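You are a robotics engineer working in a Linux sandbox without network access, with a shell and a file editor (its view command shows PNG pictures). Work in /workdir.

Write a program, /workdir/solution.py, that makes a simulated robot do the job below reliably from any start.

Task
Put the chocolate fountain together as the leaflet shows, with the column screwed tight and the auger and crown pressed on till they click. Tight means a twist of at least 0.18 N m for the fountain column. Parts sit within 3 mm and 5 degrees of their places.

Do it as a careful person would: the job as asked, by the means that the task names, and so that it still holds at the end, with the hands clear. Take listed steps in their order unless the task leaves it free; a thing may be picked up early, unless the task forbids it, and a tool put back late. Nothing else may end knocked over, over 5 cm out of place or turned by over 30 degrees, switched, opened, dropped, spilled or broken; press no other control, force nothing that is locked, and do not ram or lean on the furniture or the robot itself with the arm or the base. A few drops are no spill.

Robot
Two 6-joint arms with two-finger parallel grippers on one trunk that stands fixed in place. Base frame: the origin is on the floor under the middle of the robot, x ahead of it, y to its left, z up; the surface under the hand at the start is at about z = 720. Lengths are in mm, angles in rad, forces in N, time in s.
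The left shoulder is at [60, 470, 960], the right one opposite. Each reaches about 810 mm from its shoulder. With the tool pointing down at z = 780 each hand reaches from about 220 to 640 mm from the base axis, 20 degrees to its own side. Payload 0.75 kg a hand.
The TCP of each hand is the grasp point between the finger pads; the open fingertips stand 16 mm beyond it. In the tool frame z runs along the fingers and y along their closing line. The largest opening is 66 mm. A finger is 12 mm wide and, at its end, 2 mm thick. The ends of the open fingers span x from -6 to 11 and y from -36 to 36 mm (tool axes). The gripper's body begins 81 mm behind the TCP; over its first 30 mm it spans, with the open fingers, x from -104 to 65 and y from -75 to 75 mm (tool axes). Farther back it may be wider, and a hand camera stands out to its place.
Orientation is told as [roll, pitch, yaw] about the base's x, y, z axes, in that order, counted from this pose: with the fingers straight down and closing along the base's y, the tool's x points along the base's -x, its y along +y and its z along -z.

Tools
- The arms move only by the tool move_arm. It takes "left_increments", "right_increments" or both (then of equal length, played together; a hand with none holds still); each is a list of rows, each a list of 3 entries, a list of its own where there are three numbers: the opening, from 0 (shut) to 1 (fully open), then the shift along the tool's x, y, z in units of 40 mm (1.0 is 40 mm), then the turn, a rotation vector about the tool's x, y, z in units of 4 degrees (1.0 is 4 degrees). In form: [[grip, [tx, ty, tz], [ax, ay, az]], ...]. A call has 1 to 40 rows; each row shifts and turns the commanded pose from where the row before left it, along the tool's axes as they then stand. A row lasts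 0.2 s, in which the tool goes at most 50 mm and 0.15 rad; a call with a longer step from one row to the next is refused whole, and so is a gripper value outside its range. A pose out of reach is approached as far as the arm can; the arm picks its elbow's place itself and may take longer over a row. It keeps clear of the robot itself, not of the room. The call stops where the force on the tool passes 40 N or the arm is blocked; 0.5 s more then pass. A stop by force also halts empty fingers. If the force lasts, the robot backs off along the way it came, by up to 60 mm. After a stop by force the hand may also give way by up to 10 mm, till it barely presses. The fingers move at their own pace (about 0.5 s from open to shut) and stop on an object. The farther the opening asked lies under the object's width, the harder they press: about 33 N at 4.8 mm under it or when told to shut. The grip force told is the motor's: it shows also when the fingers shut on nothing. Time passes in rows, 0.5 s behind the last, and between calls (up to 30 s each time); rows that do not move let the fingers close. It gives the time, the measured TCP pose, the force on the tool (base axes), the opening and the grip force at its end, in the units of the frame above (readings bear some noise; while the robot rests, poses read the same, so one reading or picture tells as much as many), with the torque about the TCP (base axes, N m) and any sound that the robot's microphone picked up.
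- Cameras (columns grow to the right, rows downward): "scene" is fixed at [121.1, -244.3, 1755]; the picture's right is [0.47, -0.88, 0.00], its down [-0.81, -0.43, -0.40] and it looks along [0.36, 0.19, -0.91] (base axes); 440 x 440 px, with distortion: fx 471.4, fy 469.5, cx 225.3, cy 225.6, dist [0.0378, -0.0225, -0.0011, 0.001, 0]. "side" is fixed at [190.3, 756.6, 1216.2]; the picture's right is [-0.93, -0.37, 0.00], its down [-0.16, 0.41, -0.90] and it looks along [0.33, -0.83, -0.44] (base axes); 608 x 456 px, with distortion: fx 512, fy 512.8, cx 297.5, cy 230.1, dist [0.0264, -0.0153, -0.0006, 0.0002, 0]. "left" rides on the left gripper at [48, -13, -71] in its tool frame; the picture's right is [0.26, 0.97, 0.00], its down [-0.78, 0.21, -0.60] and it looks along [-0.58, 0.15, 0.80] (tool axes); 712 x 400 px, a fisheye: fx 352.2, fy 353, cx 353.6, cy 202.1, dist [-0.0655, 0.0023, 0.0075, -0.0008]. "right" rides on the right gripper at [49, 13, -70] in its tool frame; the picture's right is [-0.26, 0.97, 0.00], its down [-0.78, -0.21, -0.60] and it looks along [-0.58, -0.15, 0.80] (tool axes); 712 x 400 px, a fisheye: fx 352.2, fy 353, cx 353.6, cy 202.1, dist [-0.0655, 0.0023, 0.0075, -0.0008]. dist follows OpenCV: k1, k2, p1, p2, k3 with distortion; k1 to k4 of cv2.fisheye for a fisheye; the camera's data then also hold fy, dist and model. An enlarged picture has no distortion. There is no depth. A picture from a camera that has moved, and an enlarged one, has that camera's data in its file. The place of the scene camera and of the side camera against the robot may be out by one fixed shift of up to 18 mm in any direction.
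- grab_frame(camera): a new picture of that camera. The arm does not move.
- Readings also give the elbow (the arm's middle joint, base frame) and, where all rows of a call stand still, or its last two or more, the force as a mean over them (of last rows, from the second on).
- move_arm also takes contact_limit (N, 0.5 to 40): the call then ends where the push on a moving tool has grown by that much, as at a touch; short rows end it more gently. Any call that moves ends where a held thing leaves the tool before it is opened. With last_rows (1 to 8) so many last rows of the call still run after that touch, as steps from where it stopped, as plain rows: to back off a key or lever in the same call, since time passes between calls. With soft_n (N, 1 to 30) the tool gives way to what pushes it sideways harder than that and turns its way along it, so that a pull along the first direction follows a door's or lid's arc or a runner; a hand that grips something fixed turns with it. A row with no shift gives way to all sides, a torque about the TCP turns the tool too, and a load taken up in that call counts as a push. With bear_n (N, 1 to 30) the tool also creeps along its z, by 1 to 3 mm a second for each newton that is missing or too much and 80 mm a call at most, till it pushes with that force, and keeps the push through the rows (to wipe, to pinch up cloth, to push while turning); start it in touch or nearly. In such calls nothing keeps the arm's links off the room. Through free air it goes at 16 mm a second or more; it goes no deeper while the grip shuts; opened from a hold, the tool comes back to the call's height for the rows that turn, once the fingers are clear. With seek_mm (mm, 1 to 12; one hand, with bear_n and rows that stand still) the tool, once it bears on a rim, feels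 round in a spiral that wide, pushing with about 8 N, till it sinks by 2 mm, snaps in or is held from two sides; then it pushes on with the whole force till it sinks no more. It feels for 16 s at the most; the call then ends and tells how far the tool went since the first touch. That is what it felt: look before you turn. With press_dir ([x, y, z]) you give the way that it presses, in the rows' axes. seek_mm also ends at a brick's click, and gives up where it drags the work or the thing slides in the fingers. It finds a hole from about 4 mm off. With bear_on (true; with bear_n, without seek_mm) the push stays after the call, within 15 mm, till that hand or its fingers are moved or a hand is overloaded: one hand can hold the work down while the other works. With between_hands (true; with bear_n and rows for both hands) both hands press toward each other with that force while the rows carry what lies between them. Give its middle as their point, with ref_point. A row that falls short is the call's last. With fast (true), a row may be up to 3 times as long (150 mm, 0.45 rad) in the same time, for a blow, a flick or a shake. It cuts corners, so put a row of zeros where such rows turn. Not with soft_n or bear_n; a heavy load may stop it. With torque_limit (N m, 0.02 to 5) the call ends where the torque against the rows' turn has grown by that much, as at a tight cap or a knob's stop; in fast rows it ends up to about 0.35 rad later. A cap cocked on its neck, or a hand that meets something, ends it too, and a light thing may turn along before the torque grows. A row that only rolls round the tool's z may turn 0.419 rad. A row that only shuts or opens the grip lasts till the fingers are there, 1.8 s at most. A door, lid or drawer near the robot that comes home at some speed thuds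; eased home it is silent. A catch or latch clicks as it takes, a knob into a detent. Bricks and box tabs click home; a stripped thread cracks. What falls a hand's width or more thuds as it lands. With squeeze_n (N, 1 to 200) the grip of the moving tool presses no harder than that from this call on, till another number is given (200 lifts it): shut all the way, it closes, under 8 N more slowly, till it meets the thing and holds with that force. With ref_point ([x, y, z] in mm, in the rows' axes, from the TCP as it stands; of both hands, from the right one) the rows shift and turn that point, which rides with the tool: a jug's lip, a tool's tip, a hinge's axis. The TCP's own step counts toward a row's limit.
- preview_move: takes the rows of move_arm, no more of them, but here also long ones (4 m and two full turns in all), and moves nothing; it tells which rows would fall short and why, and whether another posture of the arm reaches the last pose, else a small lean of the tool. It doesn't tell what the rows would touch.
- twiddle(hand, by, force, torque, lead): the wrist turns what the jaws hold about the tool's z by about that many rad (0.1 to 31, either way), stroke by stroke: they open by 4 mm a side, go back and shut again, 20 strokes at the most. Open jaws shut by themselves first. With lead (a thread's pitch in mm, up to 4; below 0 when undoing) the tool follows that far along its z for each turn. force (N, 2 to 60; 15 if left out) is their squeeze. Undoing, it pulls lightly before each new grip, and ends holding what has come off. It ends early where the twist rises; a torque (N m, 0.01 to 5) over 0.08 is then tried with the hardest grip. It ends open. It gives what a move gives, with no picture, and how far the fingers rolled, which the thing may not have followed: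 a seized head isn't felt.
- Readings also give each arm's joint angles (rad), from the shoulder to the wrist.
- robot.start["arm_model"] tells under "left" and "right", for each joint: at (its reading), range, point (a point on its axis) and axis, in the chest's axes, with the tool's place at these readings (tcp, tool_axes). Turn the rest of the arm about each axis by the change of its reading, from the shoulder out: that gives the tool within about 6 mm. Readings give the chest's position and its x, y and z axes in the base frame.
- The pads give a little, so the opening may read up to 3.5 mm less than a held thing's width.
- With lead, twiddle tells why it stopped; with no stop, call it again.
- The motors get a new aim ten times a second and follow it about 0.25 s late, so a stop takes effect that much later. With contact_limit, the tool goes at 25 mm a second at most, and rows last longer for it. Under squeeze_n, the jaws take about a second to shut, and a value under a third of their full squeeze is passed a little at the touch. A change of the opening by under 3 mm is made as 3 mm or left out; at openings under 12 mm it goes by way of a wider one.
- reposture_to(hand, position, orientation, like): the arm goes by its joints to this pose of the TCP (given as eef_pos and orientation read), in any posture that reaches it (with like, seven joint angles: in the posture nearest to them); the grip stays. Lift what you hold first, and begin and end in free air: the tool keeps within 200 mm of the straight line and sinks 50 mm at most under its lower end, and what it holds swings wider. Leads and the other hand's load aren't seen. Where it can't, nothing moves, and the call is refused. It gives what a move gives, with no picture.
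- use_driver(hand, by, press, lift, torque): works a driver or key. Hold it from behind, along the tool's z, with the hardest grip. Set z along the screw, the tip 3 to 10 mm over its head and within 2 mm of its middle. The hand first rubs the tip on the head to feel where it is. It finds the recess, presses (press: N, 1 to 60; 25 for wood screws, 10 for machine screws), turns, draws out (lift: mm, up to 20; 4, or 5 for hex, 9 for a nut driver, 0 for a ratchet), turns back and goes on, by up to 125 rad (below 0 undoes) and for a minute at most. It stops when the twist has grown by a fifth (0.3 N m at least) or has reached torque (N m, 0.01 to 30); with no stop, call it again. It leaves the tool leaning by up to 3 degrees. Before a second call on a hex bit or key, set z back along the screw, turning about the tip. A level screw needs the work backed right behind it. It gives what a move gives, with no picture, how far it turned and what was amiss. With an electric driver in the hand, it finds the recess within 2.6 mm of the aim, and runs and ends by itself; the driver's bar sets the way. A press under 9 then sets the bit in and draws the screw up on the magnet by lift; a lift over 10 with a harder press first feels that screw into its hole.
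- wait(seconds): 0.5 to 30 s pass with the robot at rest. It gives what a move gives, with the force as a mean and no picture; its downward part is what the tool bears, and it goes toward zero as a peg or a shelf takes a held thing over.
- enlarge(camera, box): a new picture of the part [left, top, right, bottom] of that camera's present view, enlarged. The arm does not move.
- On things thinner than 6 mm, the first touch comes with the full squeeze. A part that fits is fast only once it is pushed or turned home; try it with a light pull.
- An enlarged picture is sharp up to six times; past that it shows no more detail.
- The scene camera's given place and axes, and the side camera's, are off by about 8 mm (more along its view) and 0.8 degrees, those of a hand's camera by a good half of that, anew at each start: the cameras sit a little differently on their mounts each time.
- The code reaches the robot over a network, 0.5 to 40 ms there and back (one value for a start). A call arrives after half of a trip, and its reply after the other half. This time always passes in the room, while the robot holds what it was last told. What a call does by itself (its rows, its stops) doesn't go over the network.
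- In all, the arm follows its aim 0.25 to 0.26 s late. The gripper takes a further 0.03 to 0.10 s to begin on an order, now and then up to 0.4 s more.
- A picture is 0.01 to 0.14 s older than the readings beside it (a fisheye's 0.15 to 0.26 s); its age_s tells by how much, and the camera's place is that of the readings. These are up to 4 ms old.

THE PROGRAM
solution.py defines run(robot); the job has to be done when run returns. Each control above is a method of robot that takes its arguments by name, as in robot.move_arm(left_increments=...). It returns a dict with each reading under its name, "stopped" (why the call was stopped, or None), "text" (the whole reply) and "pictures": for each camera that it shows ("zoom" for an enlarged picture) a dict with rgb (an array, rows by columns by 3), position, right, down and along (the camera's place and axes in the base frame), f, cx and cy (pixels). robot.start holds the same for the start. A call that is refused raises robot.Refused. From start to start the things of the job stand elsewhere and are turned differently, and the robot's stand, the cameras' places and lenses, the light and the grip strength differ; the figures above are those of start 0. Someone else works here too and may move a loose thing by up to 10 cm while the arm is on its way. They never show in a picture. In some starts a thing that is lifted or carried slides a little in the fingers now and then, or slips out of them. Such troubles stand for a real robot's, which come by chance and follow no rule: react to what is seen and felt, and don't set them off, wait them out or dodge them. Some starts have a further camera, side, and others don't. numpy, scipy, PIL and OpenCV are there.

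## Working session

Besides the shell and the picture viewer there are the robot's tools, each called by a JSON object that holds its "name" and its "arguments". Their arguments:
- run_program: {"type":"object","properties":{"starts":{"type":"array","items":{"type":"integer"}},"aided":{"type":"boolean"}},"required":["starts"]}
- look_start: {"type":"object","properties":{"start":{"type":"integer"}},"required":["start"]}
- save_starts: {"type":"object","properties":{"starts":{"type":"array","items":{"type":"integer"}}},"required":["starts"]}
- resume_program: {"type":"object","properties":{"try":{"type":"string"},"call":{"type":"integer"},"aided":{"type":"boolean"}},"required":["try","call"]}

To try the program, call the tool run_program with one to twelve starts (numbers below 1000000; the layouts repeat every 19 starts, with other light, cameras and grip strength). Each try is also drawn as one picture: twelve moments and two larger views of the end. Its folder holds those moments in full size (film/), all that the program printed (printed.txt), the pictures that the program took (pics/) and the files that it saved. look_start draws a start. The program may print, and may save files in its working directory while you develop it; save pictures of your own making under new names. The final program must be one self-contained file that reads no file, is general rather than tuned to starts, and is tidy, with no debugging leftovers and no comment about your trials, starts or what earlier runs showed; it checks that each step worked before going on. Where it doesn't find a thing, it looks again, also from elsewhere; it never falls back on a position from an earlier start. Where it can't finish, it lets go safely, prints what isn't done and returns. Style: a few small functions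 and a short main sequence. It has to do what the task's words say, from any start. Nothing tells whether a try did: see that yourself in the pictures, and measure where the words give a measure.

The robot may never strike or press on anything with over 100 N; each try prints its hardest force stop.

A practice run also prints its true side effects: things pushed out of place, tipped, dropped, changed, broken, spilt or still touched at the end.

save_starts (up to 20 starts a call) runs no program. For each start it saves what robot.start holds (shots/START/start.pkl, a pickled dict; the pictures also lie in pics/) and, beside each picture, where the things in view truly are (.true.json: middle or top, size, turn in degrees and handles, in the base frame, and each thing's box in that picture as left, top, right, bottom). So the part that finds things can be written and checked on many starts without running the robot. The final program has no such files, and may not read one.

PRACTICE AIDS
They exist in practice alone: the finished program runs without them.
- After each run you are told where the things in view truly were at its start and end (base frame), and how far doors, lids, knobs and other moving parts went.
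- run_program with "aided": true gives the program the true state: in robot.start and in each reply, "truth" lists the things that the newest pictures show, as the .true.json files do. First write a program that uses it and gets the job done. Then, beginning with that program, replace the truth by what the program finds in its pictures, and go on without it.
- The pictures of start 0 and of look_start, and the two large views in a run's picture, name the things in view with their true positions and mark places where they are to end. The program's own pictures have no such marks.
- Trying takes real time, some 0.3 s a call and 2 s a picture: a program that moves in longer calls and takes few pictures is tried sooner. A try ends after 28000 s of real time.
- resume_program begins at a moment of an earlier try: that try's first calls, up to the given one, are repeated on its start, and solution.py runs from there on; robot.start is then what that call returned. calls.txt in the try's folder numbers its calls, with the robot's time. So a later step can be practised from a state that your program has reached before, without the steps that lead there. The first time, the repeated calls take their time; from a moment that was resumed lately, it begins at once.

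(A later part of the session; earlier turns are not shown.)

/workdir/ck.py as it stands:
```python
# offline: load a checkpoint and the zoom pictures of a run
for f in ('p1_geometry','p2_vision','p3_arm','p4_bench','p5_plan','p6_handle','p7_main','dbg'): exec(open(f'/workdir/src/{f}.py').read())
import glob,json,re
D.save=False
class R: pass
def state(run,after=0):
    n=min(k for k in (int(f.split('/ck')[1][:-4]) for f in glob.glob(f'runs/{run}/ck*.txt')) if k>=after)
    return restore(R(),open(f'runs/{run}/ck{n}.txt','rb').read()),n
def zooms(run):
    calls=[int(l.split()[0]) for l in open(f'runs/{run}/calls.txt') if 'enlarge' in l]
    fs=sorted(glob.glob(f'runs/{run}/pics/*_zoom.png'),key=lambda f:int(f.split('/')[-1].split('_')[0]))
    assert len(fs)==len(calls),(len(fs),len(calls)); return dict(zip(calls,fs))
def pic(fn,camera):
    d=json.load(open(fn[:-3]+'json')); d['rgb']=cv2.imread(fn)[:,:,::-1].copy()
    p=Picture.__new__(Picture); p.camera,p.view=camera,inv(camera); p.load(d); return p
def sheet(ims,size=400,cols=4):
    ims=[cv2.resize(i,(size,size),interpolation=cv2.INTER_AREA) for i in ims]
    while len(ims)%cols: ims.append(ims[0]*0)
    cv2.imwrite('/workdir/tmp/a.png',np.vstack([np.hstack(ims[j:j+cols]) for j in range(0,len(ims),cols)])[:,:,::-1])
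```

```bash
cd /workdir && sed -n 42,82p src/p4_bench.py; cat src/p5_plan.py
```

```text
        self.robot, self.arms = robot, [Arm(robot, 'right'), Arm(robot, 'left')]
        self.camera, self.levelled = camera_pose(robot.start['pictures']['scene']), False
        self.poses, self.built, self.lost = {}, ['base'], []
        self.thread = THREAD          # how far the column has yet to be screwed down
        self.bare, self.clutter = None, cKDTree([[0, 0, 0]])
        self.overviews = []           # the scene camera's first and last wide picture

    def picture(self, points):
        """A picture of these points; the arms are left out."""
        picture = Picture(self.robot, 'scene', self.camera, points)
        for arm in self.arms:
            for limb in arm.limbs():
                picture.cover(apply(picture.view, limb))
        return picture

    @property
    def fountain(self):
        """The part by which the fountain, as far as it is built, is known."""
        return 'basin' if 'basin' in self.built or norm(self.off_seat('basin')) < 25 else 'base'

    @property
    def due(self):
        """The part whose turn it is."""
        return next((name for name in SEATS if name not in self.built), None)

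    def likely_spots(self, picture, name, rest):
        """Shifts that take a part from this resting pose to where the picture has its tone, off the floor
        and apart from the known parts. They come patch by patch, with more weight where the view has changed."""
        shape, steps = SHAPES[name], np.arange(0, 100, 2.5)
        patch, ring = shift(*grid(steps, steps).reshape(-1, 2).T), circle(shape.radius + 50, TABLE, around(12))
        tone, (first, last) = cv2.blur(picture.tones[shape.skin[-1][0]], (15, 15)), self.overviews
        changed = cv2.blur(np.float32(norm(last.lab - first.lab, axis=2) > 15), (5, 5))
        taken = self.obstacles(*self.lost, *self.built * (name == self.fountain), name)
        for spots in shift(*self.CELLS[::20, ::20].reshape(-1, 2).T)[:, None] @ patch:
            middles = apply(spots @ rest, shape.skin[len(shape.skin) // 2][1]).mean(1)
            likely = ((picture.values(tone, middles[None])[0] > .2)
                      & (picture.values(picture.tones['dark'], apply(spots, ring)).mean(1) < .45)
                      & (taken.query(middles, distance_upper_bound=30)[0] > 25))
            if likely.any():
                yield spots[likely], 1 + 2 * last.values(changed, middles[None, likely])[0]

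# ---------------------------------------------------------------- grasps and plans

STAND_OFF = 55.0
SPINS = turn(z=around(60))
RELAY_COST = 1.2
TILTS = (0, 15, 25, 33, 40, 46, 52)
# The leans with which parts are set down. What lay upside down is stood on edge, and tips back by itself.
SETTING = {**RESTING, 'large tier': [0, 45], 'middle tier': [0, 50], 'small tier': [0, 60], 'crown': [0, 100]}
Leg = namedtuple('Leg', 'cost arm grasp width start end')


def pinches(height, depth, width, tilts, radius=0, flare=0, cost=0):
    """Grasps as (tool pose in the part's frame, width, cost). The pads' point at that depth meets
    the part at that height and radius, with the tool tilted about its closing line."""
    contact, pads = shift(0, radius, height) @ turn(x=-flare * DEG), TOOL_DOWN @ shift(-3, 0, -depth)
    return [(contact @ turn(y=tilt * DEG) @ pads, width, cost + ((abs(tilt) - tilts[0]) / 60) ** 2)
            for tilt in sorted({*tilts, *np.negative(tilts)})]


def tier_pinches(rim, collar, slope):
    """Grasps of a tier by its collar or, where it has tumbled, by its rim."""
    by_rim = [pinches(5, 8, 3, TILTS[::2], side * (rim - 7), side * (90 + slope), cost=4) for side in (1, -1)]
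    return pinches(26, 11, collar, TILTS) + pinches(27, 11, collar, (62, 72), cost=6) + by_rim[0] + by_rim[1]


GRASPS = {
    'basin': pinches(22, 3, 3, TILTS, 75.7, 25.5) + pinches(22, 3, 3, TILTS, -75.7, -25.5),
    'auger': (pinches(88, 0, 21, (0, 15, 30, 45)) + pinches(80, 10, 21, (60, 45, 75, 90), cost=.7)
              + pinches(12, 10, 21, (105, 90, 120, 135), cost=.7)
              + pinches(30, 11, 21, (50, 65), cost=4) + pinches(84, 11, 21, (130, 115), cost=4)),
    'column': (pinches(120, 3, 30, (0, 20, 40)) + pinches(117, 6, 30, (60, 75, 90, 105), cost=.8)
               + pinches(91, 6, 36, (50, 40, 60, 70, 80, 90), cost=.3) + pinches(64, 6, 42, (50, 40, 60), cost=.2)
               + pinches(30, 9, 48, (96, 66, 81, 111, 126, 141), cost=.3)),
    'large tier': tier_pinches(61, 51, 33),
    'middle tier': tier_pinches(49, 45, 35),
    'small tier': tier_pinches(38, 39, 38),
    'crown': pinches(20, 7, 50.8, TILTS) + pinches(3, 12, 37.2, (140, 133)),
}
TWISTS = pinches(93, 6, 36, (0, 20, 30, 40, 50, 60, 70))


def gape(width):
    """How far the fingers open to take or leave a thing of this width."""
    return np.clip(width + 14, 22, FULL_OPENING)


def shortfall(room, wanted):
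    """A cost that grows from 0 to 2 as the room shrinks from what is wanted to next to none."""
    return np.where(room > 2, 2 * np.clip(1 - room / wanted, 0, 1) ** 2, np.inf)


def hold_costs(bench, arm, name, pose, choices, rise):
    """The cost of taking a part from this pose, or leaving it there, for each spin about its axis and
    each choice of grasp. The part rises straight up; the open hand backs off along itself."""
    grasps, widths, costs = map(np.array, zip(*choices))
    tools = (pose @ SPINS)[:, None] @ grasps
    q = arm.solve(np.stack([tools, tools @ shift(z=-STAND_OFF), shift(z=rise) @ tools]))
    cost = strain(q).max(0) + costs / 2
    cost[np.ptp(q, axis=0).max(-1) > 1.2] = np.inf
    able = np.isfinite(cost)
    if able.any():
        gapes = gape(widths[able.nonzero()[1]])
        centres, radii = arm.bulk(q[:2, able], np.array([gapes, 0 * gapes + FULL_OPENING]))
        itself = cKDTree(apply(pose, surface(SHAPES[name])))
        cost[able] += (shortfall(clearance(bench.obstacles(name), centres, radii).min(0), 20)
                       + shortfall(clearance(itself, centres[0][:, radii > 16], radii[radii > 16]), 12)
                       + shortfall((centres[0, :, :, 2] - radii).min(1) - TABLE, 10)
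                       + shortfall(arm.trunk_room(centres, radii).min(0), 15)
                       + np.clip(.5 - clearance(bench.clutter, centres, radii).min(0) / 25, 0, None) ** 2)
    return cost


def station(bench, name, pose):
    """A pose of a part, with the hold costs there for each arm, spin and grasp."""
    rise = bench.rise(name, pose)
    return pose, np.array([hold_costs(bench, arm, name, pose, GRASPS[name], rise) for arm in bench.arms])


def best_leg(bench, name, start, end):
    """The cheapest way to carry a part from one station to another in one grasp."""
    costs = start[1].min(1) + end[1].min(1)
    a, k = np.unravel_index(costs.argmin(), costs.shape)
    return Leg(costs[a, k], bench.arms[a], *GRASPS[name][k][:2],
               *(pose @ SPINS[holds[a, :, k].argmin()] for pose, holds in (start, end)))


def stopovers(bench, name):
    """Poses on the bare table, well apart, in which a part could be set down, each with a cost."""
    shape, spots = SHAPES[name], bench.CELLS[::2, ::2].reshape(-1, 2)
    room = np.minimum(cKDTree(bench.obstacles(name).data[:, :2]).query(spots)[0], bench.bare[::2, ::2].ravel())
    for degrees in SETTING.get(name, [0]):
        spare = room - (max(shape.height / 2, shape.radius) + 10 if degrees % 180 else shape.radius)
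        costs = shortfall(spare - 6, 50) + (spots[:, 0] / 700) ** 4
        headings = turn(z=around(8 if degrees % 180 else 1))
        for _ in range(64 // len(headings)):
            best = costs.argmin()
            if np.isfinite(costs[best]):
                yield from ((pose, costs[best]) for pose in shift(*spots[best]) @ headings @ resting(name, degrees))
                costs[norm(spots - spots[best], axis=1) < (90 if degrees % 180 else 40)] = np.inf


def relay(bench, later, name, limit):
    """The first leg of the cheapest way to a part's seat by way of the table, where it can be taken anew
    or by the other hand, or None. The second leg is taken when the bench is as later shows it."""
    here, there, best = station(bench, name, bench.poses[name]), station(later, name, later.seat(name)), None
    for pose, cost in stopovers(bench, name):
        if RELAY_COST + cost + here[1].min() + there[1].min() < limit:
            stop = station(bench, name, pose)
            first = best_leg(bench, name, here, stop)
            second = best_leg(later, name, stop if later is bench else station(later, name, pose), there)
            total = RELAY_COST + cost + first.cost + second.cost
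            if total < limit:
                best, limit = first._replace(cost=total), total
    return best


def plan(bench, name):
    """The next leg of a part's way, and whether it ends on the seat."""
    direct = best_leg(bench, name, station(bench, name, bench.poses[name]), station(bench, name, bench.seat(name)))
    leg = relay(bench, bench, name, direct.cost)
    return leg or direct, not leg


def foreseen(bench, name):
    """The bench as it will be when it is this part's turn."""
    later = copy(bench)
    later.poses = {**bench.poses, **{part: bench.seat(part) for part in list(SEATS)[:list(SEATS).index(name)]}}
    return later


def parking(bench, arm):
    """The pose on the table in which the held part is best put down."""
    choices = [(inv(arm.held), arm.opening, 0)]
    options = [(cost + hold_costs(bench, arm, arm.load, pose, choices, 30)[:, 0], pose)
               for pose, cost in stopovers(bench, arm.load)]
    costs, pose = min(options, key=lambda option: option[0].min(), default=(np.full(1, np.inf), None))
    if not np.isfinite(costs.min()):
        raise Mishap(f'there is nowhere to put the {arm.load} down')
    return pose @ SPINS[costs.argmin()]


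def best_stroke(bench):
    """A leg that turns the column clockwise where it stands, as far as is easy, and the angle of that turn."""
    pose, options = bench.seat('column'), []
    costs = np.array([hold_costs(bench, arm, 'column', pose, TWISTS, 5) for arm in bench.arms])
    for count in (30, 24, 18, 14, 10, 7, 4):
        worst = np.max([np.roll(costs, i, 1) for i in range(count + 1)], 0) + 12 / count
        options.append((worst.min(), count, *np.unravel_index(worst.argmin(), worst.shape)))
    cost, count, a, i, k = min(options)
    return (Leg(cost, bench.arms[a], *TWISTS[k][:2], pose @ SPINS[i], pose @ SPINS[i - count]),
            2 * np.pi * count / len(SPINS))
```

```bash
cd /workdir && cat src/p6_handle.py src/p7_main.py
```

```text
# ---------------------------------------------------------------- handling

# The heights over its seat at which each part comes to an edge that it has to pass.
EDGES = {'basin': [16], 'auger': [14], 'column': [114], 'large tier': [84, 28], 'middle tier': [56, 26],
         'small tier': [30], 'crown': [8.5]}
CLICKING = ('auger', 'crown')
TIGHT = .28          # N m over the torque of free turning


def spun_like(pose, other):
    """The pose, turned about its own axis to face as the other does."""
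    x, y = (inv(pose) @ other)[:2, 0]
    return pose @ turn(z=np.arctan2(y, x))


def see_load(bench, arm):
    """Measure how the part lies in the hand; it may have slid or swung between the pads."""
    tool, shape = arm.tool(), SHAPES[arm.load]
    picture, axes = arm.picture(cage(shape, arm.load_pose, 20)), block_diag(tool[:3, :3].T, tool[:3, :3].T)
    fits = [fit_parts(picture, [(shape, arm.load_pose)], tool[:3, 3],
                      np.diag([slid, 1.5, slid, max(.05, slid / 100), slid / 30, .05]) @ axes, bench.parts(bench.built))
            for slid in (2, 6, 14)]
    change, match = fits[np.argmax([match - .04 * rank for rank, (_, match) in enumerate(fits)])]
    if match < SEEN:
        raise Mishap(f'the {arm.load} is not seen in the hand')
    arm.held = inv(tool) @ spun_like(change @ arm.load_pose, arm.load_pose)


def see_fountain(bench, observer, name, pose):
    """Measure where the fountain stands, looking past the named part at this pose. Tells whether it is seen."""
    place = bench.poses['base'][:3, 3]
    bench.stand(place)
    parts, top = bench.parts(bench.built), np.r_[place[:2], bench.cloud(bench.built)[:, 2].max()]
    picture = observer.picture(np.vstack([cage(*part, 10) for part in parts]))
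    change, match = fit_parts(picture, parts, top, np.diag([3, 3, 1, .002, .002, .002]), [(SHAPES[name], pose)])
    if match > SEEN:
        bench.stand(place + apply(change, top)[0] - top)
    return match > SEEN


def reach_for(bench, name, leg):
    """Look at the part from close by and put the open fingers around it."""
    arm = leg.arm
    if not np.isfinite(leg.cost):
        raise Mishap(f'no grasp suits the {name}')
    travel(bench, arm, arm.solve(leg.start @ leg.grasp @ shift(z=-STAND_OFF)))
    if not bench.confirm(arm, name, [leg.start]):
        raise Mishap(f'the {name} is not where it was')
    arm.set_opening(gape(leg.width))
    arm.close_in(spun_like(bench.poses[name], leg.start) @ leg.grasp)


def grip(arm, width):
    arm.set_opening(0)
    if not .7 * width - 1 < arm.opening < width + 7:
        raise Mishap('the fingers missed their hold')


def take(bench, name, leg):
    """Grasp the part, lift it and see how it lies in the hand."""
    arm = leg.arm
    reach_for(bench, name, leg)
    grip(arm, leg.width)
    arm.load, arm.held = name, inv(arm.tool()) @ spun_like(bench.poses[name], leg.start)
    lift(bench, arm)
    see_load(bench, arm)


def lift(bench, arm):
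    arm.glide(shift(z=bench.rise(arm.load, arm.load_pose)) @ arm.tool(arm.aim), 6)


def carry(bench, arm, pose):
    """Bring the held part over this pose."""
    travel(bench, arm, arm.solve(shift(z=bench.rise(arm.load, pose)) @ pose @ inv(arm.held)))


def hover(bench, arm, pose, height):
    """Hold the part this high over a pose, a little outward of it, and see that it has not slid."""
    place = shift(*2 * arm.outward(pose[:3, 3]) + [0, 0, height]) @ pose
    for _ in range(3):
        wanted = place @ inv(arm.held)
        arm.glide(wanted, 6)
        see_load(bench, arm)
        if norm(untwist(inv(place) @ wanted @ arm.held) * [1, 1, 1, 90, 90, 0]) < 3:
            return
        arm.glide(shift(z=12) @ place @ inv(arm.held), 6)
    raise Mishap(f'the {arm.load} keeps sliding in the hand')


def let_go(bench, arm):
    """Open the hand and back it off."""
    if arm.load:
        bench.poses[arm.load] = bench.seat(arm.load) if arm.load in bench.built else arm.load_pose
    arm.load = None
    arm.set_opening(gape(arm.opening))
    arm.take_stock()
    arm.glide(arm.tool() @ shift(z=-STAND_OFF), 8)
    arm.set_opening(FULL_OPENING)


def set_down(bench, arm, pose):
    """Put the held part on the table."""
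    carry(bench, arm, pose)
    with suppress(Mishap):
        see_load(bench, arm)
    arm.glide(shift(z=14) @ pose @ inv(arm.held), 6)
    if all(arm.sink(pose[:3, 3] - [0, 0, 1], 3) > 8 for _ in range(2)):
        raise Mishap(f'the {arm.load} does not come down on the table')
    let_go(bench, arm)


def pass_edge(bench, arm, seat, edge):
    """Ease the held part over an edge; where it catches, lift it and aim anew, and then a little
    to each side. Gives the seat."""
    for aside in [0, 0, *circle(1.3, 0, around(4))]:
        hover(bench, arm, seat, edge + 18)
        if not any(see_fountain(bench, observer, arm.load, arm.load_pose) for observer in (arm, bench)):
            raise Mishap('the fountain is not where it was')
        aimed, seat = seat, spun_like(bench.seat(arm.load), seat)
        if norm((seat - aimed)[:2, 3]) < 3:
            arm.sink(seat[:3, 3] + aside + [0, 0, edge - 4], 0)
            see_load(bench, arm)
            off = (arm.load_pose - seat)[:3, 3] - aside
            if off[2] < edge - 2 and norm(off[:2]) < 2.5 and lean(arm.load_pose) < 3 * DEG:
                return seat
        arm.glide(shift(z=seat[2, 3] + edge + 30 - arm.load_pose[2, 3]) @ arm.tool(), 6)
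    raise Mishap(f'the {arm.load} does not go on')


def lower(bench, arm, seat):
    """Lower the held part over its edges, and whatever else it catches on, to its seat."""
    edges = EDGES[arm.load]
    for _ in range(5):
        for edge in edges:
            seat = pass_edge(bench, arm, seat, edge)
        depth = 12 if arm.load in CLICKING else 0
        edges = [arm.sink(seat[:3, 3] - [0, 0, depth], 1) - depth]
        if edges[0] < 7 or arm.clicked:
            return


def press(arm):
    """Press the held part down, harder and harder, till it clicks."""
    for force in (12, 18, 23, 27, 30, 33, 36):
        if not arm.clicked:
            arm.bear(force, arm.held[:3, 3])
    arm.bear(0, arm.held[:3, 3])


def fit_on(bench, arm, seat):
    """Put the held part onto the fountain. It counts as built in once it clicks or is seen to sit."""
    name, arm.clicked = arm.load, False
    carry(bench, arm, seat)
    try:
        lower(bench, arm, seat)
        if name in CLICKING:
            press(arm)
    finally:
        if name in CLICKING and arm.clicked:
            bench.build_in(name)
    let_go(bench, arm)
    if name not in CLICKING and bench.sits(arm, name):
        bench.build_in(name)


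def stroke(bench, leg, span, torques):
    """Grip the column and turn it clockwise, bearing down so that the base stays put, and by small steps
    once its seat is near. Adds to the list of torques felt, and tells whether they show it to be tight."""
    arm, turned, tight = leg.arm, 0, False
    grip(arm, leg.width)
    arm.take_stock()
    pose = spun_like(bench.seat('column'), leg.start)
    pose = pose @ shift(y=(inv(pose) @ arm.tool())[1, 3])
    grasp = inv(pose) @ arm.tool()
    arm.bear(8)
    while turned < span and not tight:
        free = (bench.thread - 1) * 2 * np.pi / THREAD_PITCH - turned
        step = min(np.clip(free, 2.5 * DEG, 24 * DEG), span - turned)
        angles = turned + np.linspace(0, step, 2 + int(step / (6.1 * DEG)))[1:]
        arm.follow(arm.solve(shift(z=-angles * THREAD_PITCH / 2 / np.pi) @ pose @ turn(z=-angles) @ grasp), 38)
        torques.append(arm.resistance)
        rise = torques[-2:] - np.median(torques)
        tight = turned > 0 and rise.mean() > TIGHT and rise[-1] > TIGHT
        turned += step
    arm.bear(0)
    bench.stand([*(arm.tool() @ inv(grasp) @ shift(z=100))[:2, 3], TABLE])
    let_go(bench, arm)
    return tight
# ---------------------------------------------------------------- the job

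def look_for(bench, *names):
    """Survey the table with both arms out of the way. If the fountain or one of these parts
    is not found, look for it through the hand cameras too."""
    bench.survey()
    wanted = {bench.fountain, *names}
    for arm in bench.arms:
        for q in viewpoints(bench, arm)[:7] if arm.calibrated and wanted & set(bench.lost) else ():
            if wanted & set(bench.lost):
                travel(bench, arm, q)
                bench.find(arm, wide_picture(arm, half=.75))
        retire(bench, arm)
    if wanted & set(bench.lost):
        raise Mishap('not found: ' + ', '.join(bench.lost))


def prepare(bench):
    """Find the parts and calibrate both arms."""
    look_for(bench)
    if not bench.levelled:
        raise Mishap('too few parts are in view')
    for arm in bench.arms:
        if not arm.calibrated:
            calibrate(bench, arm)
            retire(bench, arm)


def make_room(bench):
    """Move those parts now from which the growing fountain would keep the hands."""
    look_for(bench)
    for name in EDGES:
        later = foreseen(bench, name)
        leg = name not in bench.lost and relay(bench, later, name, plan(later, name)[0].cost - 1.5)
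        if leg:
            take(bench, name, leg)
            set_down(bench, leg.arm, leg.end)
            retire(bench, leg.arm)
            look_for(bench, name)


def put_on(bench, name):
    """Bring a part to its seat, by way of the table if no one grasp suits both ends."""
    for _ in range(4):
        if name not in bench.built:
            look_for(bench, name)
            if name not in CLICKING and bench.sits(bench, name):
                bench.build_in(name)
        if name in bench.built:
            return
        leg, last = plan(bench, name)
        take(bench, name, leg)
        (fit_on if last else set_down)(bench, leg.arm, leg.end)
        retire(bench, leg.arm)
    raise Mishap(f'the {name} has not got to its seat')


def see_column(bench, arm):
    """See where the column stands, and how far above its seat."""
    if not bench.confirm(arm, 'column', [bench.seat('column')]):
        raise Mishap('the column is not where it was')
    bench.thread = max(bench.poses['column'][2, 3] - TABLE - SEATS['column'], 0)
    bench.stand([*(bench.poses['column'] @ shift(z=100))[:2, 3], TABLE])


def screw_tight(bench, torques):
    """Screw the column down, stroke by stroke, till two strokes running find it tight on its seat."""
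    look_for(bench)
    leg, span = best_stroke(bench)
    found_tight = 0
    for _ in range(3 + int(7 * np.pi / span)):
        reach_for(bench, 'column', leg._replace(start=spun_like(bench.seat('column'), leg.start)))
        see_column(bench, leg.arm)
        found_tight = found_tight + 1 if stroke(bench, leg, span, torques) else 0
        if found_tight >= 2 and bench.thread < 1.5:
            bench.thread = 0
            print(f'The column is tight, at {torques[-1] - np.median(torques):.2f} N m.')
            return
    raise Mishap('the column does not get tight on its seat')


def retire(bench, arm):
    if norm(arm.aim - arm.rest) > .2:
        travel(bench, arm, arm.rest)


def clear_hands(bench):
    """Put down what is still held, unless it already rests on the fountain, and take both arms away."""
    for arm in bench.arms:
        if arm.opening < 1:
            arm.load = None
        if arm.load and arm.load not in bench.built and norm((arm.load_pose - bench.seat(arm.load))[:3, 3]) > 9:
            lift(bench, arm)
            carry(bench, arm, shift(z=120) @ parking(bench, arm))
            bench.survey()
            set_down(bench, arm, parking(bench, arm))
        if arm.grip < 1:
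            let_go(bench, arm)
        retire(bench, arm)


def attempt(bench, step, *arguments):
    """Do a step with clear hands, again if it goes wrong. Tells whether it got done."""
    for _ in range(7):
        try:
            clear_hands(bench)
            step(bench, *arguments)
            return True
        except Mishap as mishap:
            print(f'{step.__name__}: {mishap}')
    return False


def run(robot):
    bench = Bench(robot)
    steps = {name: (put_on, name) for name in ('basin', 'auger', 'column')}
    steps['screwing the column tight'] = (screw_tight, [])
    steps.update({name: (put_on, name) for name in ('large tier', 'middle tier', 'small tier', 'crown')})
    undone = list(steps)
    if attempt(bench, prepare):
        attempt(bench, make_room)
        while undone and attempt(bench, *steps[undone[0]]):
            undone.pop(0)
    if not attempt(bench, look_for):
        undone.append('the last look at the fountain')
    print('Not done: ' + ', '.join(undone) if undone else 'The fountain is assembled.')
```

```bash
cd /workdir && cat src/dbg.py src/dbg2.py src/dbg4.py src/dbg5.py; cat ed.py sm lg; ls runs | tail -30
```

```text
# ---- dev hooks
import pickle, time, os, sys
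np.set_printoptions(precision=2,suppress=True,linewidth=200)
NAMES={'fountain base':'base','fountain basin':'basin','large fountain tier':'large tier','middle fountain tier':'middle tier','small fountain tier':'small tier','fountain auger':'auger','fountain column':'column','fountain crown':'crown'}
class D: n=0; calls=0; t=0; truth={}; t0=time.time(); log=None; save=True
def log(*a):
    if D.log is None: D.log=open('log.txt','w') if D.save else sys.stdout
    print('[%d %.0fs]'%(D.calls,D.t),*a,file=D.log,flush=True)
def overlay(pic,things,others=()):
    im=(pic.rgb*(.7+.3*pic.open[...,None])).astype(np.uint8); im[...,2][pic.open<.5]+=50
    for (s,T),e in zip(things,outlines(things,others)):
        for u in pic.project(apply(T,e[0])): cv2.circle(im,tuple(np.round(np.clip(u,-9,9999)*16).astype(int)),20,(0,90,255),-1,cv2.LINE_AA,4)
    return im
_fit=fit
def fit(picture,scene,mean,cov,others=()):
    x,S,m=_fit(picture,scene,mean,cov,others); D.n+=1
    nm='+'.join(next((k for k,v in SHAPES.items() if v is s),'fingers').split()[0] for s,_ in scene(x))
    if D.save: cv2.imwrite('f%03d.jpg'%D.n,overlay(picture,scene(x),others)[:,:,::-1],[1,80])
    else: D.last=overlay(picture,scene(x),others)
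    log('  fit',D.n,nm,'m=%.2f'%m,'z=%.1f'%np.sqrt((x-mean)@inv(cov)@(x-mean)),*(((x[:6]*[1,1,1,57.3,57.3,57.3]).round(1),'+-',(np.sqrt(np.diag(S))[:6]*[1,1,1,57.3,57.3,57.3])[:5].round(1)) if len(x)<20 else ()))
    return x,S,m
class Spy:
    def __init__(s,robot):
        s.r=robot; s.start=robot.start; s.Refused=robot.Refused; s.note(robot.start)
    def note(s,r):
        D.t=r.get('t',D.t)
        for t in r.get('truth',[]):
            if t['name'] in NAMES: D.truth[NAMES[t['name']]]=t
        ex={k:v for k,v in r.items() if not k.startswith(('left_','right_','chest','left joints','right joints','stops so')) and k not in('t','text','pictures','truth','arm_model') and v}
        if ex: log('  >>',ex)
    def __getattr__(s,n):
        def f(**k):
            D.calls+=1; r=getattr(s.r,n)(**k); s.note(r); return r
        return f
def true(name):
    t=D.truth.get(name); return t and (t['centre'],t['tilt'],t['yaw'])
_fit_parts=fit_parts
def fit_parts(picture,parts,pivot,doubts,others=()):
    nm=lambda L:[(next(k for k,v in SHAPES.items() if v is s),T) for s,T in L]
    r=_fit_parts(picture,parts,pivot,doubts,others)
    if D.save: pickle.dump(dict(jpg=cv2.imencode('.jpg',picture.rgb,[1,95])[1],open=cv2.imencode('.png',np.uint8(picture.open))[1],f=picture.focal,c=picture.centre,camera=picture.camera,parts=nm(parts),pivot=pivot,doubts=doubts,others=nm(others),r=r),open('f%03d.pkl'%D.n,'wb'))
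    return r
import zlib,base64
def checkpoint(bench):
    st0=bench.robot.start; A=[{k:v for k,v in a.__dict__.items() if k not in('robot','reading')} for a in bench.arms]
    B={k:v for k,v in bench.__dict__.items() if k not in('robot','arms','clutter','bare','overviews')}
    lens={n:{**p,'rgb':p['rgb']*0} for n,p in st0['pictures'].items()}
    rd=bench.robot.wait(seconds=.5); rd={k:v for k,v in rd.items() if k!='pictures'}
    open('ck%d.txt'%D.calls,'wb').write(base64.b64encode(zlib.compress(pickle.dumps((A,B,bench.clutter.data,np.uint8(np.clip(bench.bare,0,255)),lens,rd,D.calls,D.n))))); log('CHECKPOINT',bench.built[-1])
def restore(robot,blob):
    A,B,cl,bare,lens,rd,D.calls,D.n=pickle.loads(zlib.decompress(base64.b64decode(blob)))
    robot.start={**rd,'pictures':lens}; b=Bench.__new__(Bench); b.__dict__.update(B,overviews=[],robot=robot,clutter=cKDTree(cl),bare=np.float32(bare),arms=[])
    for d in A: a=Arm.__new__(Arm); a.__dict__.update(d,robot=robot,reading=rd); b.arms.append(a)
    return b
def wrap(name,after=None,before=None,cls=None):
    f=getattr(cls,name) if cls else globals()[name]
    def g(*a,**k):
        if before: before(*a)
        try: r=f(*a,**k)
        except Mishap as e:
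            if not hasattr(e,'told'): e.told=1; log('MISHAP',name,str(e)[:110])
            raise
        if after: after(r,*a)
        return r
    g.__name__=name
    if cls: setattr(cls,name,g)
    else: globals()[name]=g
def rel(n):
    try: return np.subtract(true(n)[0],[*true('base')[0][:2],720+SEATS[n]+SHAPES[n].height/2]).round(),true(n)[1]
    except Exception: return ()
D.goal=None
def _tr(a,*_):
    if D.goal is not None:
        o=a.outward(D.goal); off=a.load_pose[:3,3]-D.goal; log('   sink',np.r_[off@o,off@np.cross([0,0,1],o),off[2],(a.read_pose()-a.command)[2,3]].round(1),a.reading[a.name+'_ft_force'][2])
wrap('nudge',before=_tr,cls=Arm)
def _sk(r,a,g,s): _tr(a); D.goal=None; log('sunk',a.load,(a.load_pose[:3,3]-g).round(1))
wrap('sink',_sk,lambda a,g,s:setattr(D,'goal',g),Arm)
wrap('bear',lambda r,a,f,*_:a.load and log('bear',f,a.reading[a.name+'_ft_force'],a.load_pose[2,3].round(1),a.clicked),cls=Arm)
wrap('survey',lambda r,b:log('survey lost',b.lost),cls=Bench)
wrap('plan',lambda r,b,n:log('PLAN',n,r[0].arm.name,round(r[0].cost,2),r[1],'tilt',round(180-lean(r[0].grasp)/DEG),'w',r[0].width))
wrap('take',lambda r,b,n,l:log('held',n,(untwist(l.grasp@l.arm.held)*[1,1,1,57.3,57.3,57.3]).round(1),l.arm.opening,l.arm.reading[l.arm.name+'_grip_force']))
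def _sl(r,b,a):
    x=untwist(inv(D.h)@a.held)*[1,1,1,57.3,57.3,0]
    if norm(x)>4: log('SLID',a.load,x.round(1))
wrap('see_load',_sl,lambda b,a:setattr(D,'h',a.held))
wrap('hover',lambda r,b,a,p,h:log('hover',a.load,h,*rel(a.load)))
wrap('pass_edge',lambda r,b,a,p,h:log('passed',a.load,round(h),*rel(a.load),'est',(a.load_pose-r)[:3,3].round(1)))
wrap('fit_on',lambda r,b,a,s:log('FITTED',D.nm,D.nm in b.built,b.off_seat(D.nm).round(1),round(lean(b.poses[D.nm])/DEG,1),*rel(D.nm)),lambda b,a,s:setattr(D,'nm',a.load))
wrap('best_stroke',lambda r,b:log('SCREW',r[0].arm.name,round(r[0].cost,2),'tilt',round(180-lean(r[0].grasp)/DEG),round(r[1]/DEG)))
wrap('stroke',lambda r,b,l,s,T:log('stroke',r,*np.int32(np.array(T[D.k:][-14:])*100),'n',len(T)-D.k,'sd%.2f'%np.std(T[D.k:]),'o',D.o),lambda b,l,s,T:setattr(D,'k',len(T)))
wrap('grip',lambda r,a,w:setattr(D,'o',a.opening))
wrap('see_column',lambda r,b,a:log('left',round(b.thread,1),true('column') and (true('column')[0][2],(true('column')[2]-true('base')[2])%360,true('base'))))
for n_ in ('put_on','screw_tight'): wrap(n_,before=lambda b,*_:checkpoint(b))
for n_ in ('clear_hands','prepare','make_room','look_for','calibrate','set_down','reach_for','carry'): wrap(n_)
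_run=run
_att=attempt
def attempt(b,step,*a): return D.t<2200 and _att(b,step,*a)
def run(robot):
    robot=Spy(robot)
    if 'BLOB' in globals():
        b=restore(robot,BLOB); globals().update(Bench=lambda r:b,prepare=lambda b:0,make_room=lambda b,n:0)
        if 'large tier' in b.built or globals().get('SCREWED'): globals().update(screw_tight=lambda b,t:0)
    _run(robot); log('END',*[(n.split()[0],*rel(n)) for n in EDGES])
DROPS=lambda r:['auger','crown']
_send3=Arm.send
def send(s,postures,**o):
    if D.carry and s.load=='auger' and s.load in D.drop:
        postures=[q+[0,0,0,.25*D.rng.choice([1]),0,0]*np.array(min(1,(i+1)/2)) for i,q in enumerate(postures)]
    _send3(s,postures,**o)
Arm.send=send
def upright(b):
    for _ in range(4):
        look_for(b,'crown')
        if D.drop is not None and 'crown' not in D.drop and lean(b.poses['crown'])<.2: return log('UPRIGHT',true('crown'))
        log('FROM crown',round(lean(b.poses['crown'])/DEG),true('crown'))
        leg=relay(b,foreseen(b,'crown'),'crown',np.inf)
        if not leg: raise Mishap('no leg')
        take(b,'crown',leg); set_down(b,leg.arm,leg.end); retire(b,leg.arm)
def run(robot):
    b=Bench(Spy(robot)); attempt(b,prepare); attempt(b,upright); attempt(b,put_on,'basin'); attempt(b,put_on,'auger'); log('END',b.built,rel('auger'))
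def attempt(b,step,*a): return D.t<900 and _att(b,step,*a)
_lf=look_for
def look_for(b,*n):
    if D.t>900: raise Mishap('late')
    _lf(b,*n)
# injected drops over the fountain
_send=Arm.send; _carry=carry; D.carry=None; D.drop=None
def carry(b,a,p):
    if D.drop is None:
        D.rng=np.random.default_rng(int(abs(np.sum(b.robot.start['pictures']['scene']['position']))*10)); L=list(SEATS)[2:]; D.drop=L[D.rng.integers(0,5):]; log('DROPS',D.drop)
    D.carry=p if norm((p-b.seat(a.load))[:3,3])<5 else None
    try: _carry(b,a,p)
    finally: D.carry=None
def send(s,postures,**o):
    if D.carry is not None and s.load in D.drop:
        D.drop.remove(s.load); d=norm((s.tool(np.array(postures))@s.held-D.carry)[:,:2,3],axis=1); k=1+abs(d-D.rng.uniform(10,75)).argmin(); _send(s,postures[:k]); s.grip=min(1,(s.opening+10)/66)
        try: _send(s,postures[k-1:k]*3)
        except Mishap: pass
        s.set_opening(0); s.restart(np.zeros(6)); raise Mishap('INJECTED %s %s'%(s.load,(s.load_pose-D.carry)[:3,3].round()))
    _send(s,postures,**o)
Arm.send=send
wrap('survey',lambda r,b:[log('   TRUE',n,true(n),true('base')[0]) for n in b.lost],cls=Bench)
wrap('plan',before=lambda b,n:log('FROM',n,SHAPES[n].middle(b.poses[n]).round(),round(lean(b.poses[n])/DEG),true(n)))
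wrap('tumbles',before=lambda b,n:(checkpoint(b),log('TUMBLES',n)),cls=Bench)
D.bad=0
_lf=look_for
def look_for(b,*n):
    if D.bad>=1 or D.t>2000: raise Mishap('late')
    try: _lf(b,*n)
    except Mishap as e:
        D.bad+='not found' in str(e); raise
F={k:f'/workdir/src/{v}.py' for k,v in dict(g='p1_geometry',v='p2_vision',a='p3_arm',b='p4_bench',p='p5_plan',h='p6_handle',m='p7_main',d='dbg').items()}
def sub(f,a,b):
    f=F.get(f,f); s=open(f).read(); assert s.count(a)==1,(f,a,s.count(a)); open(f,'w').write(s.replace(a,b))
def span(f,a,z,b):
    f=F.get(f,f); s=open(f).read(); assert s.count(a)==1,(f,a,s.count(a)); i=s.index(a); j=s.index(z,i+1) if z else len(s); open(f,'w').write(s[:i]+b+s[j:])
#!/bin/bash
# sm RUN starts... : events summary
r=$1; shift
for s in "$@"; do echo == $s; ./lg ${r}_start$s . 9000 | grep -E "MISHAP|>>|FITTED.*False|lost \[.+\]|END|sunk.* ([89]|[1-9][0-9]+)\.[0-9]*\]" | grep -v -E "snap|sunk (auger|crown).* (9|1[0-5])\.[0-9]*\]" | sed -E "s/array//g; s/[(']//g; s/\.([],])/\1/g" | cut -c1-200 | head -${N:-14}; done
#!/bin/bash
# lg RUN pattern [n]: compact log from the first line matching pattern
sed -n "/$2/,\$p" runs/$1*/log.txt | sed -E 's/ +/ /g; s/\.0([],)])/\1/g; s/\[ /[/g; s/ \]/]/g; s/, /,/g; s/ \+- \[[^]]*\]//' | head -${3:-200}
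028_start100
028_start101
028_start102
028_start103
028_start104
028_start105
028_start106
028_start107
028_start108
028_start109
029_start85
029_start86
029_start87
029_start88
029_start89
029_start90
029_start91
029_start92
029_start93
029_start94
030_start88
030_start90
030_start91
030_start93
030_start94
030_start95
030_start96
030_start97
030_start98
030_start99
```

```bash
cd /workdir && ./lg 030_start90 "INJECTED large" 400 | grep -v -E "^\[[0-9]+ [0-9]+s\] (fit|sink)" | cut -c1-190 | head -50; ls runs/030_start90 | grep -v '^f[0-9]' | head -30; ls runs/030_start90/pics | wc -l
```

```text
[592 829s] MISHAP carry INJECTED large tier [-3. 57. 126.]
[597 842s] CHECKPOINT column
[609 842s] survey lost []
[609 842s] FROM large tier [469. 348. 734.] 180 ([474,144,959],3,7)
[609 842s] PLAN large tier left 6.52 False tilt 123 w 3
[620 876s] SLID large tier [1.1 -0.2 8.3 8.2 -1. -0.]
[620 876s] held large tier [0.8 -1. 9.7 8.5 -1.1 0.2] 2.8 22.9
[634 897s] sunk large tier [0.9 -2.6 -0.7]
[650 908s] survey lost []
[650 908s] FROM large tier [401. 514. 734.] 180 ([418,509,735],180,-49)
[650 908s] PLAN large tier left 6.59 False tilt 123 w 3
[661 940s] SLID large tier [2.2 0.2 6.8 -8.4 -2.4 0.]
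[661 940s] held large tier [1.1 1.6 8.9 -8.4 -3.1 0.4] 2.5 22.9
[675 961s] sunk large tier [-0.6 -2.5 -0.2]
[691 974s] survey lost []
[691 974s] FROM large tier [335. 499. 734.] 180 ([352,494,735],180,143)
[691 974s] PLAN large tier left 6.59 False tilt 123 w 3
[702 1010s] SLID large tier [-1.1 -1.6 6.8 8.1 0.2 0.]
[702 1010s] held large tier [-1.8 -1.7 9.1 7.8 0.6 0.4] 2.2 22.8
[716 1030s] sunk large tier [-0.7 -2.2 -1.]
[732 1040s] survey lost []
[732 1040s] FROM large tier [346. 509. 735.] 180 ([364,504,735],180,-82)
[732 1040s] PLAN large tier left 6.47 False tilt 123 w 3
[743 1076s] SLID large tier [-0.9 -1.8 7.3 8.6 -0.8 -0.]
[743 1076s] held large tier [1. -2. 9. 8.4 -0.1 -0.1] 3.1 22.9
[756 1095s] sunk large tier [1.7 -2.6 -0.4]
[760 1106s] MISHAP put_on the large tier has not got to its seat
[761 1107s] CHECKPOINT column
[773 1107s] survey lost []
[773 1107s] FROM large tier [375. 467. 735.] 180 ([350,398,766],34,-74)
[773 1107s] PLAN large tier left 6.53 False tilt 123 w 3
[784 1142s] SLID large tier [-2. -0.4 8.1 8.3 1.8 0.]
[784 1142s] held large tier [-0.2 1.8 11.5 8.4 2.7 0.2] 2.8 22.5
[797 1162s] sunk large tier [-0.2 -2. -0.3]
[813 1172s] survey lost []
[813 1172s] FROM large tier [382. 518. 735.] 180 ([356,407,765],33,172)
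[813 1172s] PLAN large tier left 6.48 False tilt 123 w 3
[824 1208s] SLID large tier [-2.1 -1.2 7.1 8.3 1. 0.]
[824 1208s] held large tier [-2.9 -1.5 9.4 8.3 1. 0.] 2.8 22.8
[838 1228s] sunk large tier [-0.4 -2.5 -1.6]
[854 1239s] survey lost []
[854 1239s] FROM large tier [370. 479. 734.] 180 ([387,474,735],180,-95)
[854 1239s] PLAN large tier left 6.57 False tilt 123 w 3
[865 1275s] SLID large tier [0.6 -0.8 7.2 8.4 -2.4 -0.]
[865 1275s] held large tier [0.3 -1.4 9.5 8.5 -2.2 -0.2] 2.8 23.4
[878 1294s] sunk large tier [0.7 -1.3 -0.3]
[894 1305s] survey lost []
[894 1305s] FROM large tier [391. 474. 735.] 180 ([409,470,735],180,18)
[894 1305s] PLAN large tier left 6.56 False tilt 123 w 3
[905 1336s] SLID large tier [0.8 1.2 7.1 -8.3 1.6 -0.]
calls.txt
ck1087.txt
ck1250.txt
ck132.txt
ck1334.txt
ck194.txt
ck266.txt
ck282.txt
ck392.txt
ck572.txt
ck59.txt
ck597.txt
ck73.txt
ck761.txt
ck925.txt
film
film.png
log.txt
pics
printed.txt
solution.py
868
```

```bash
cd /workdir && ./lg 030_start93 "INJECTED middle" 400 | grep -v -E "^\[[0-9]+ [0-9]+s\] (fit|sink)" | cut -c1-190 | head -40; cat src/dbg3.py; cat rs
```

```text
[849 1141s] MISHAP carry INJECTED middle tier [24. 40. 117.]
[854 1157s] CHECKPOINT large tier
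[865 1157s] survey lost []
[865 1157s] FROM middle tier [553. 77. 735.] 180 ([568,75,735],180,18)
[865 1157s] PLAN middle tier left 7.08 False tilt 125 w 3
[876 1196s] held middle tier [1.2 -1.6 2.4 2.2 -1.2 -0.5] 2.2 24.5
[895 1222s] sunk middle tier [6.4 -1.2 -0.3]
[910 1233s] survey lost []
[910 1233s] FROM middle tier [473. 185. 726.] 169 ([488,177,750],19,153)
[910 1233s] PLAN middle tier left 7.03 False tilt 121 w 3
[913 1260s] MISHAP reach_for the middle tier is not where it was
[915 1268s] CHECKPOINT large tier
[920 1268s] survey lost []
[920 1268s] FROM middle tier [473. 187. 724.] 167 ([488,177,750],19,153)
[920 1268s] PLAN middle tier left 7.12 False tilt 121 w 3
[923 1291s] MISHAP reach_for the middle tier is not where it was
[925 1298s] CHECKPOINT large tier
[930 1298s] survey lost []
[930 1298s] FROM middle tier [473. 187. 724.] 166 ([488,177,750],19,153)
[930 1298s] PLAN middle tier left 7.07 False tilt 121 w 3
[933 1322s] MISHAP reach_for the middle tier is not where it was
[935 1329s] CHECKPOINT large tier
[940 1329s] survey lost []
[940 1329s] FROM middle tier [473. 187. 724.] 167 ([488,177,750],19,153)
[940 1329s] PLAN middle tier left 7.1 False tilt 121 w 3
[943 1353s] MISHAP reach_for the middle tier is not where it was
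[945 1360s] CHECKPOINT large tier
[950 1360s] survey lost []
[950 1360s] FROM middle tier [473. 187. 724.] 167 ([488,177,750],19,153)
[950 1360s] PLAN middle tier left 7.08 False tilt 121 w 3
[953 1384s] MISHAP reach_for the middle tier is not where it was
[955 1392s] CHECKPOINT large tier
[960 1392s] survey lost []
[960 1392s] FROM middle tier [473. 187. 724.] 167 ([488,177,750],19,153)
[960 1392s] PLAN middle tier left 7.08 False tilt 121 w 3
[963 1414s] MISHAP reach_for the middle tier is not where it was
[969 1420s] survey lost []
[969 1420s] END ('basin',array([0.,-1.,0.]),0) ('auger',array([0.,0.,0.]),0) ('column',array([0.,0.,0.]),0) ('large',array([0.,0.,-0.]),0) ('middle',array([-64.,248.,-111.]),19) ('small',arr
_send=Arm.send; _carry=carry; D.carry=False; D.drop=None
def carry(b,a,p):
    if D.drop is None:
        D.rng=np.random.default_rng(int(abs(np.sum(b.robot.start['pictures']['scene']['position']))*10)); D.drop=DROPS(D.rng); log('DROPS',D.drop)
    D.carry=True
    try: _carry(b,a,p)
    finally: D.carry=False
def send(s,postures,**o):
    if D.carry and s.load in D.drop:
        D.drop.remove(s.load); k=min(D.rng.integers(2,ROWS),len(postures)-1); _send(s,postures[:k]); s.grip=min(1,(s.opening+8)/66)
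        try: _send(s,postures[k:k+2])
        except Mishap: pass
        s.set_opening(0); s.restart(np.zeros(6)); raise Mishap('INJECTED %s %s'%(s.load,s.load_pose[:3,3].round()))
    _send(s,postures,**o)
Arm.send=send
wrap('survey',lambda r,b:[log('   true',n,true(n)) for n in b.lost],cls=Bench)
wrap('plan',before=lambda b,n:log('FROM',n,SHAPES[n].middle(b.poses[n]).round(),round(lean(b.poses[n])/DEG),true(n)))
ROWS=9
DROPS=lambda r:['auger','crown',str(r.choice(['basin','column','large tier','small tier']))]
#!/bin/bash
# rs RUN N files...: build with checkpoint N of RUN embedded as BLOB
cd /workdir; echo "BLOB='$(cat runs/$1/ck$2.txt)'" > src/blob.py; shift; shift; ./mk p1_geometry p2_vision p3_arm p4_bench p5_plan p6_handle "$@" blob
```

```bash
cd /workdir && ./lg 030_start90 "INJECTED large" 75 | cut -c1-170 | tail -62; sed -n 610,642p runs/030_start90/calls.txt | cut -c1-200; ls runs/030_start90/film; cat zs.py
```

```text
[609 842s] survey lost []
[609 842s] FROM large tier [469. 348. 734.] 180 ([474,144,959],3,7)
[609 842s] PLAN large tier left 6.52 False tilt 123 w 3
[612 863s] fit 189 large m=0.97 z=0.2 [-0.4 -0.4 1.5 -0.2 0.2 0.]
[620 876s] fit 190 large m=0.95 z=2.9 [0.3 -0.5 0.2 8.3 0. 0.7]
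[620 876s] fit 191 large m=0.95 z=2.4 [1.4 -0.6 0.2 8.3 0.1 -0.3]
[620 876s] fit 192 large m=0.98 z=1.1 [2.3 -0.8 0.2 8.3 0.2 -1.2]
[620 876s] SLID large tier [1.1 -0.2 8.3 8.2 -1. -0.]
[620 876s] held large tier [0.8 -1. 9.7 8.5 -1.1 0.2] 2.8 22.9
[624 888s] fit 193 large m=0.99 z=0.0 [0. 0. -0. -0. -0.1 -0.]
[624 888s] fit 194 large m=0.99 z=0.0 [0.1 0. -0. -0. -0. 0.]
[624 888s] fit 195 large m=0.99 z=0.0 [0.1 -0. -0.1 0. 0. 0.1]
[625 890s] sink [6.7 -2.7 15.3 1.3] 4.8
[626 891s] sink [6.8 -2.7 13.3 1.5] 4.2
[627 892s] sink [6.5 -4.1 11.4 1.8] 2.7
[628 892s] sink [5.8 -3.4 9.5 2.] 2.5
[629 893s] sink [4.4 -3.4 7.9 2.5] 2.1
[630 894s] sink [3.4 -3.3 5.5 2.1] 3.3
[631 894s] sink [3. -2.8 4.1 2.7] 4.1
[632 895s] sink [2.3 -2.7 2.2 2.9] 2.6
[633 896s] sink [1.7 -2.4 0.6 3.1] 5.1
[634 897s] sink [0.8 -2.6 -0.7 3.8] 6.3
[634 897s] sunk large tier [0.9 -2.6 -0.7]
[639 908s] fit 196 base+basin+auger+column m=0.90 z=1.1 [-0. 0. 0. -0. 0. -0.]
[640 908s] fit 197 large m=0.05 z=0.8 [-0.7 -2.4 -0.9 1.3 -0.6 -0.8]
[641 908s] fit 198 middle m=0.97 z=0.0 [0. 0. 0. 0. 0. 0.]
[642 908s] fit 199 small m=0.98 z=0.0 [-0. 0. 0.1 -0. 0. -0.]
[643 908s] fit 200 crown m=0.95 z=0.1 [-0.1 -0.1 0.3 0. -0.1 -0.]
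[645 908s] fit 201 large m=0.06 z=4.2 [-11.6 -10. -6. -1.7 4.1 -3.1]
[646 908s] fit 202 large m=0.35 z=2.6 [-6.1 3. -0.3 -1.5 2.9 0.]
[647 908s] fit 203 large m=0.25 z=2.1 [1.7 1.2 1.1 2. -2.6 -0.]
[648 908s] fit 204 large m=0.26 z=3.1 [7.3 3.1 0.9 -3.8 -1. 0.]
[649 908s] fit 205 large m=0.12 z=1.8 [0.1 -6.6 -0.3 1.1 0.3 0.]
[650 908s] fit 206 large m=0.98 z=0.5 [-1.8 -0.9 -1.1 0.2 -0.2 -0.]
[650 908s] survey lost []
[650 908s] FROM large tier [401. 514. 734.] 180 ([418,509,735],180,-49)
[650 908s] PLAN large tier left 6.59 False tilt 123 w 3
[653 929s] fit 207 large m=0.98 z=0.3 [-0.5 0.2 1.6 -0.1 0.2 0.]
[661 940s] fit 208 large m=0.94 z=3.4 [0.7 0.8 1.7 -8.8 -0.4 -1.4]
[661 940s] fit 209 large m=0.96 z=2.8 [3.2 1.8 1.6 -8.7 -0.2 1.3]
[661 940s] fit 210 large m=0.98 z=1.6 [5. 2.6 1.4 -8.7 -0.1 3.2]
[661 940s] SLID large tier [2.2 0.2 6.8 -8.4 -2.4 0.]
[661 940s] held large tier [1.1 1.6 8.9 -8.4 -3.1 0.4] 2.5 22.9
[665 952s] fit 211 large m=0.97 z=0.1 [0. -0. -0.1 0.1 -0. 0.]
[665 952s] fit 212 large m=0.97 z=0.1 [-0. -0. -0.1 0.1 -0. 0.]
[665 952s] fit 213 large m=0.97 z=0.0 [-0. -0. -0.1 0.1 -0. -0.]
[666 954s] sink [6.7 -3.3 17. 1.4] 4.8
[667 955s] sink [6.6 -3. 15.4 1.8] 4.7
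[668 956s] sink [5.3 -3.9 13.6 2.1] 3.2
[669 957s] sink [5.2 -4.2 11.8 2.5] 2.6
[670 957s] sink [4.4 -4. 10.6 3.2] 3.1
[671 958s] sink [2.9 -3.1 8.4 3.2] 3.1
[672 959s] sink [1.5 -2.4 6.2 3.] 4.4
[673 960s] sink [0.6 -2.2 3.6 2.4] 3.4
[674 960s] sink [-0.1 -1.7 1.1 2.] 4.9
[675 961s] sink [-0.4 -2.5 -0.2 2.6] 7.3
[675 961s] sunk large tier [-0.6 -2.5 -0.2]
[680 974s] fit 214 base+basin+auger+column m=0.91 z=1.0 [-0. -0. 0.1 -0. 0. -0.]
[681 974s] fit 215 large m=0.07 z=0.4 [0.3 -0.6 0.1 0.4 -0.8 1.6]
[682 974s] fit 216 middle m=0.97 z=0.0 [0. 0. -0.1 -0. -0. 0.]
[683 974s] fit 217 small m=0.98 z=0.0 [0. -0. -0. 0. -0. -0.]
[684 974s] fit 218 crown m=0.95 z=0.1 [-0.1 -0. 0.2 -0. -0. -0.]
610 862.1 s move_arm
611 863.1 s wait
612 863.1 s enlarge
613 865.1 s move_arm
614 866.6 s move_arm
615 868.5 s move_arm
616 870.1 s move_arm
617 871.4 s move_arm
618 874.5 s move_arm
619 875.6 s wait
620 875.6 s enlarge
621 885.1 s move_arm
622 886.7 s move_arm
623 887.7 s wait
624 887.7 s enlarge
625 890.1 s move_arm
626 890.9 s move_arm
627 891.6 s move_arm
628 892.3 s move_arm
629 893.0 s move_arm
630 893.8 s move_arm
631 894.5 s move_arm
632 895.2 s move_arm
633 896.0 s move_arm
634 896.7 s move_arm
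635 898.0 s move_arm
636 900.4 s move_arm
637 901.7 s move_arm
638 907.5 s move_arm
639 907.5 s enlarge
640 908.2 s enlarge
641 908.5 s enlarge
642 908.8 s enlarge
00_0s.png
01_55s.png
02_111s.png
03_177s.png
04_273s.png
05_449s.png
06_691s.png
07_908s.png
08_1130s.png
09_1329s.png
10_1654s.png
11_2022s.png
exec(open('/workdir/ck.py').read())
# zs.py run size cols call...
Z=zooms(sys.argv[1]); ims=[]; sz=int(sys.argv[2])
for c in map(int,sys.argv[4:]):
    k=min(j for j in Z if j>=c); im=cv2.resize(cv2.imread(Z[k]),(sz,sz),interpolation=cv2.INTER_AREA); cv2.putText(im,str(k),(4,18),0,.6,(0,0,255),2); ims.append(im[:,:,::-1])
sheet(ims,sz,int(sys.argv[3]))
```

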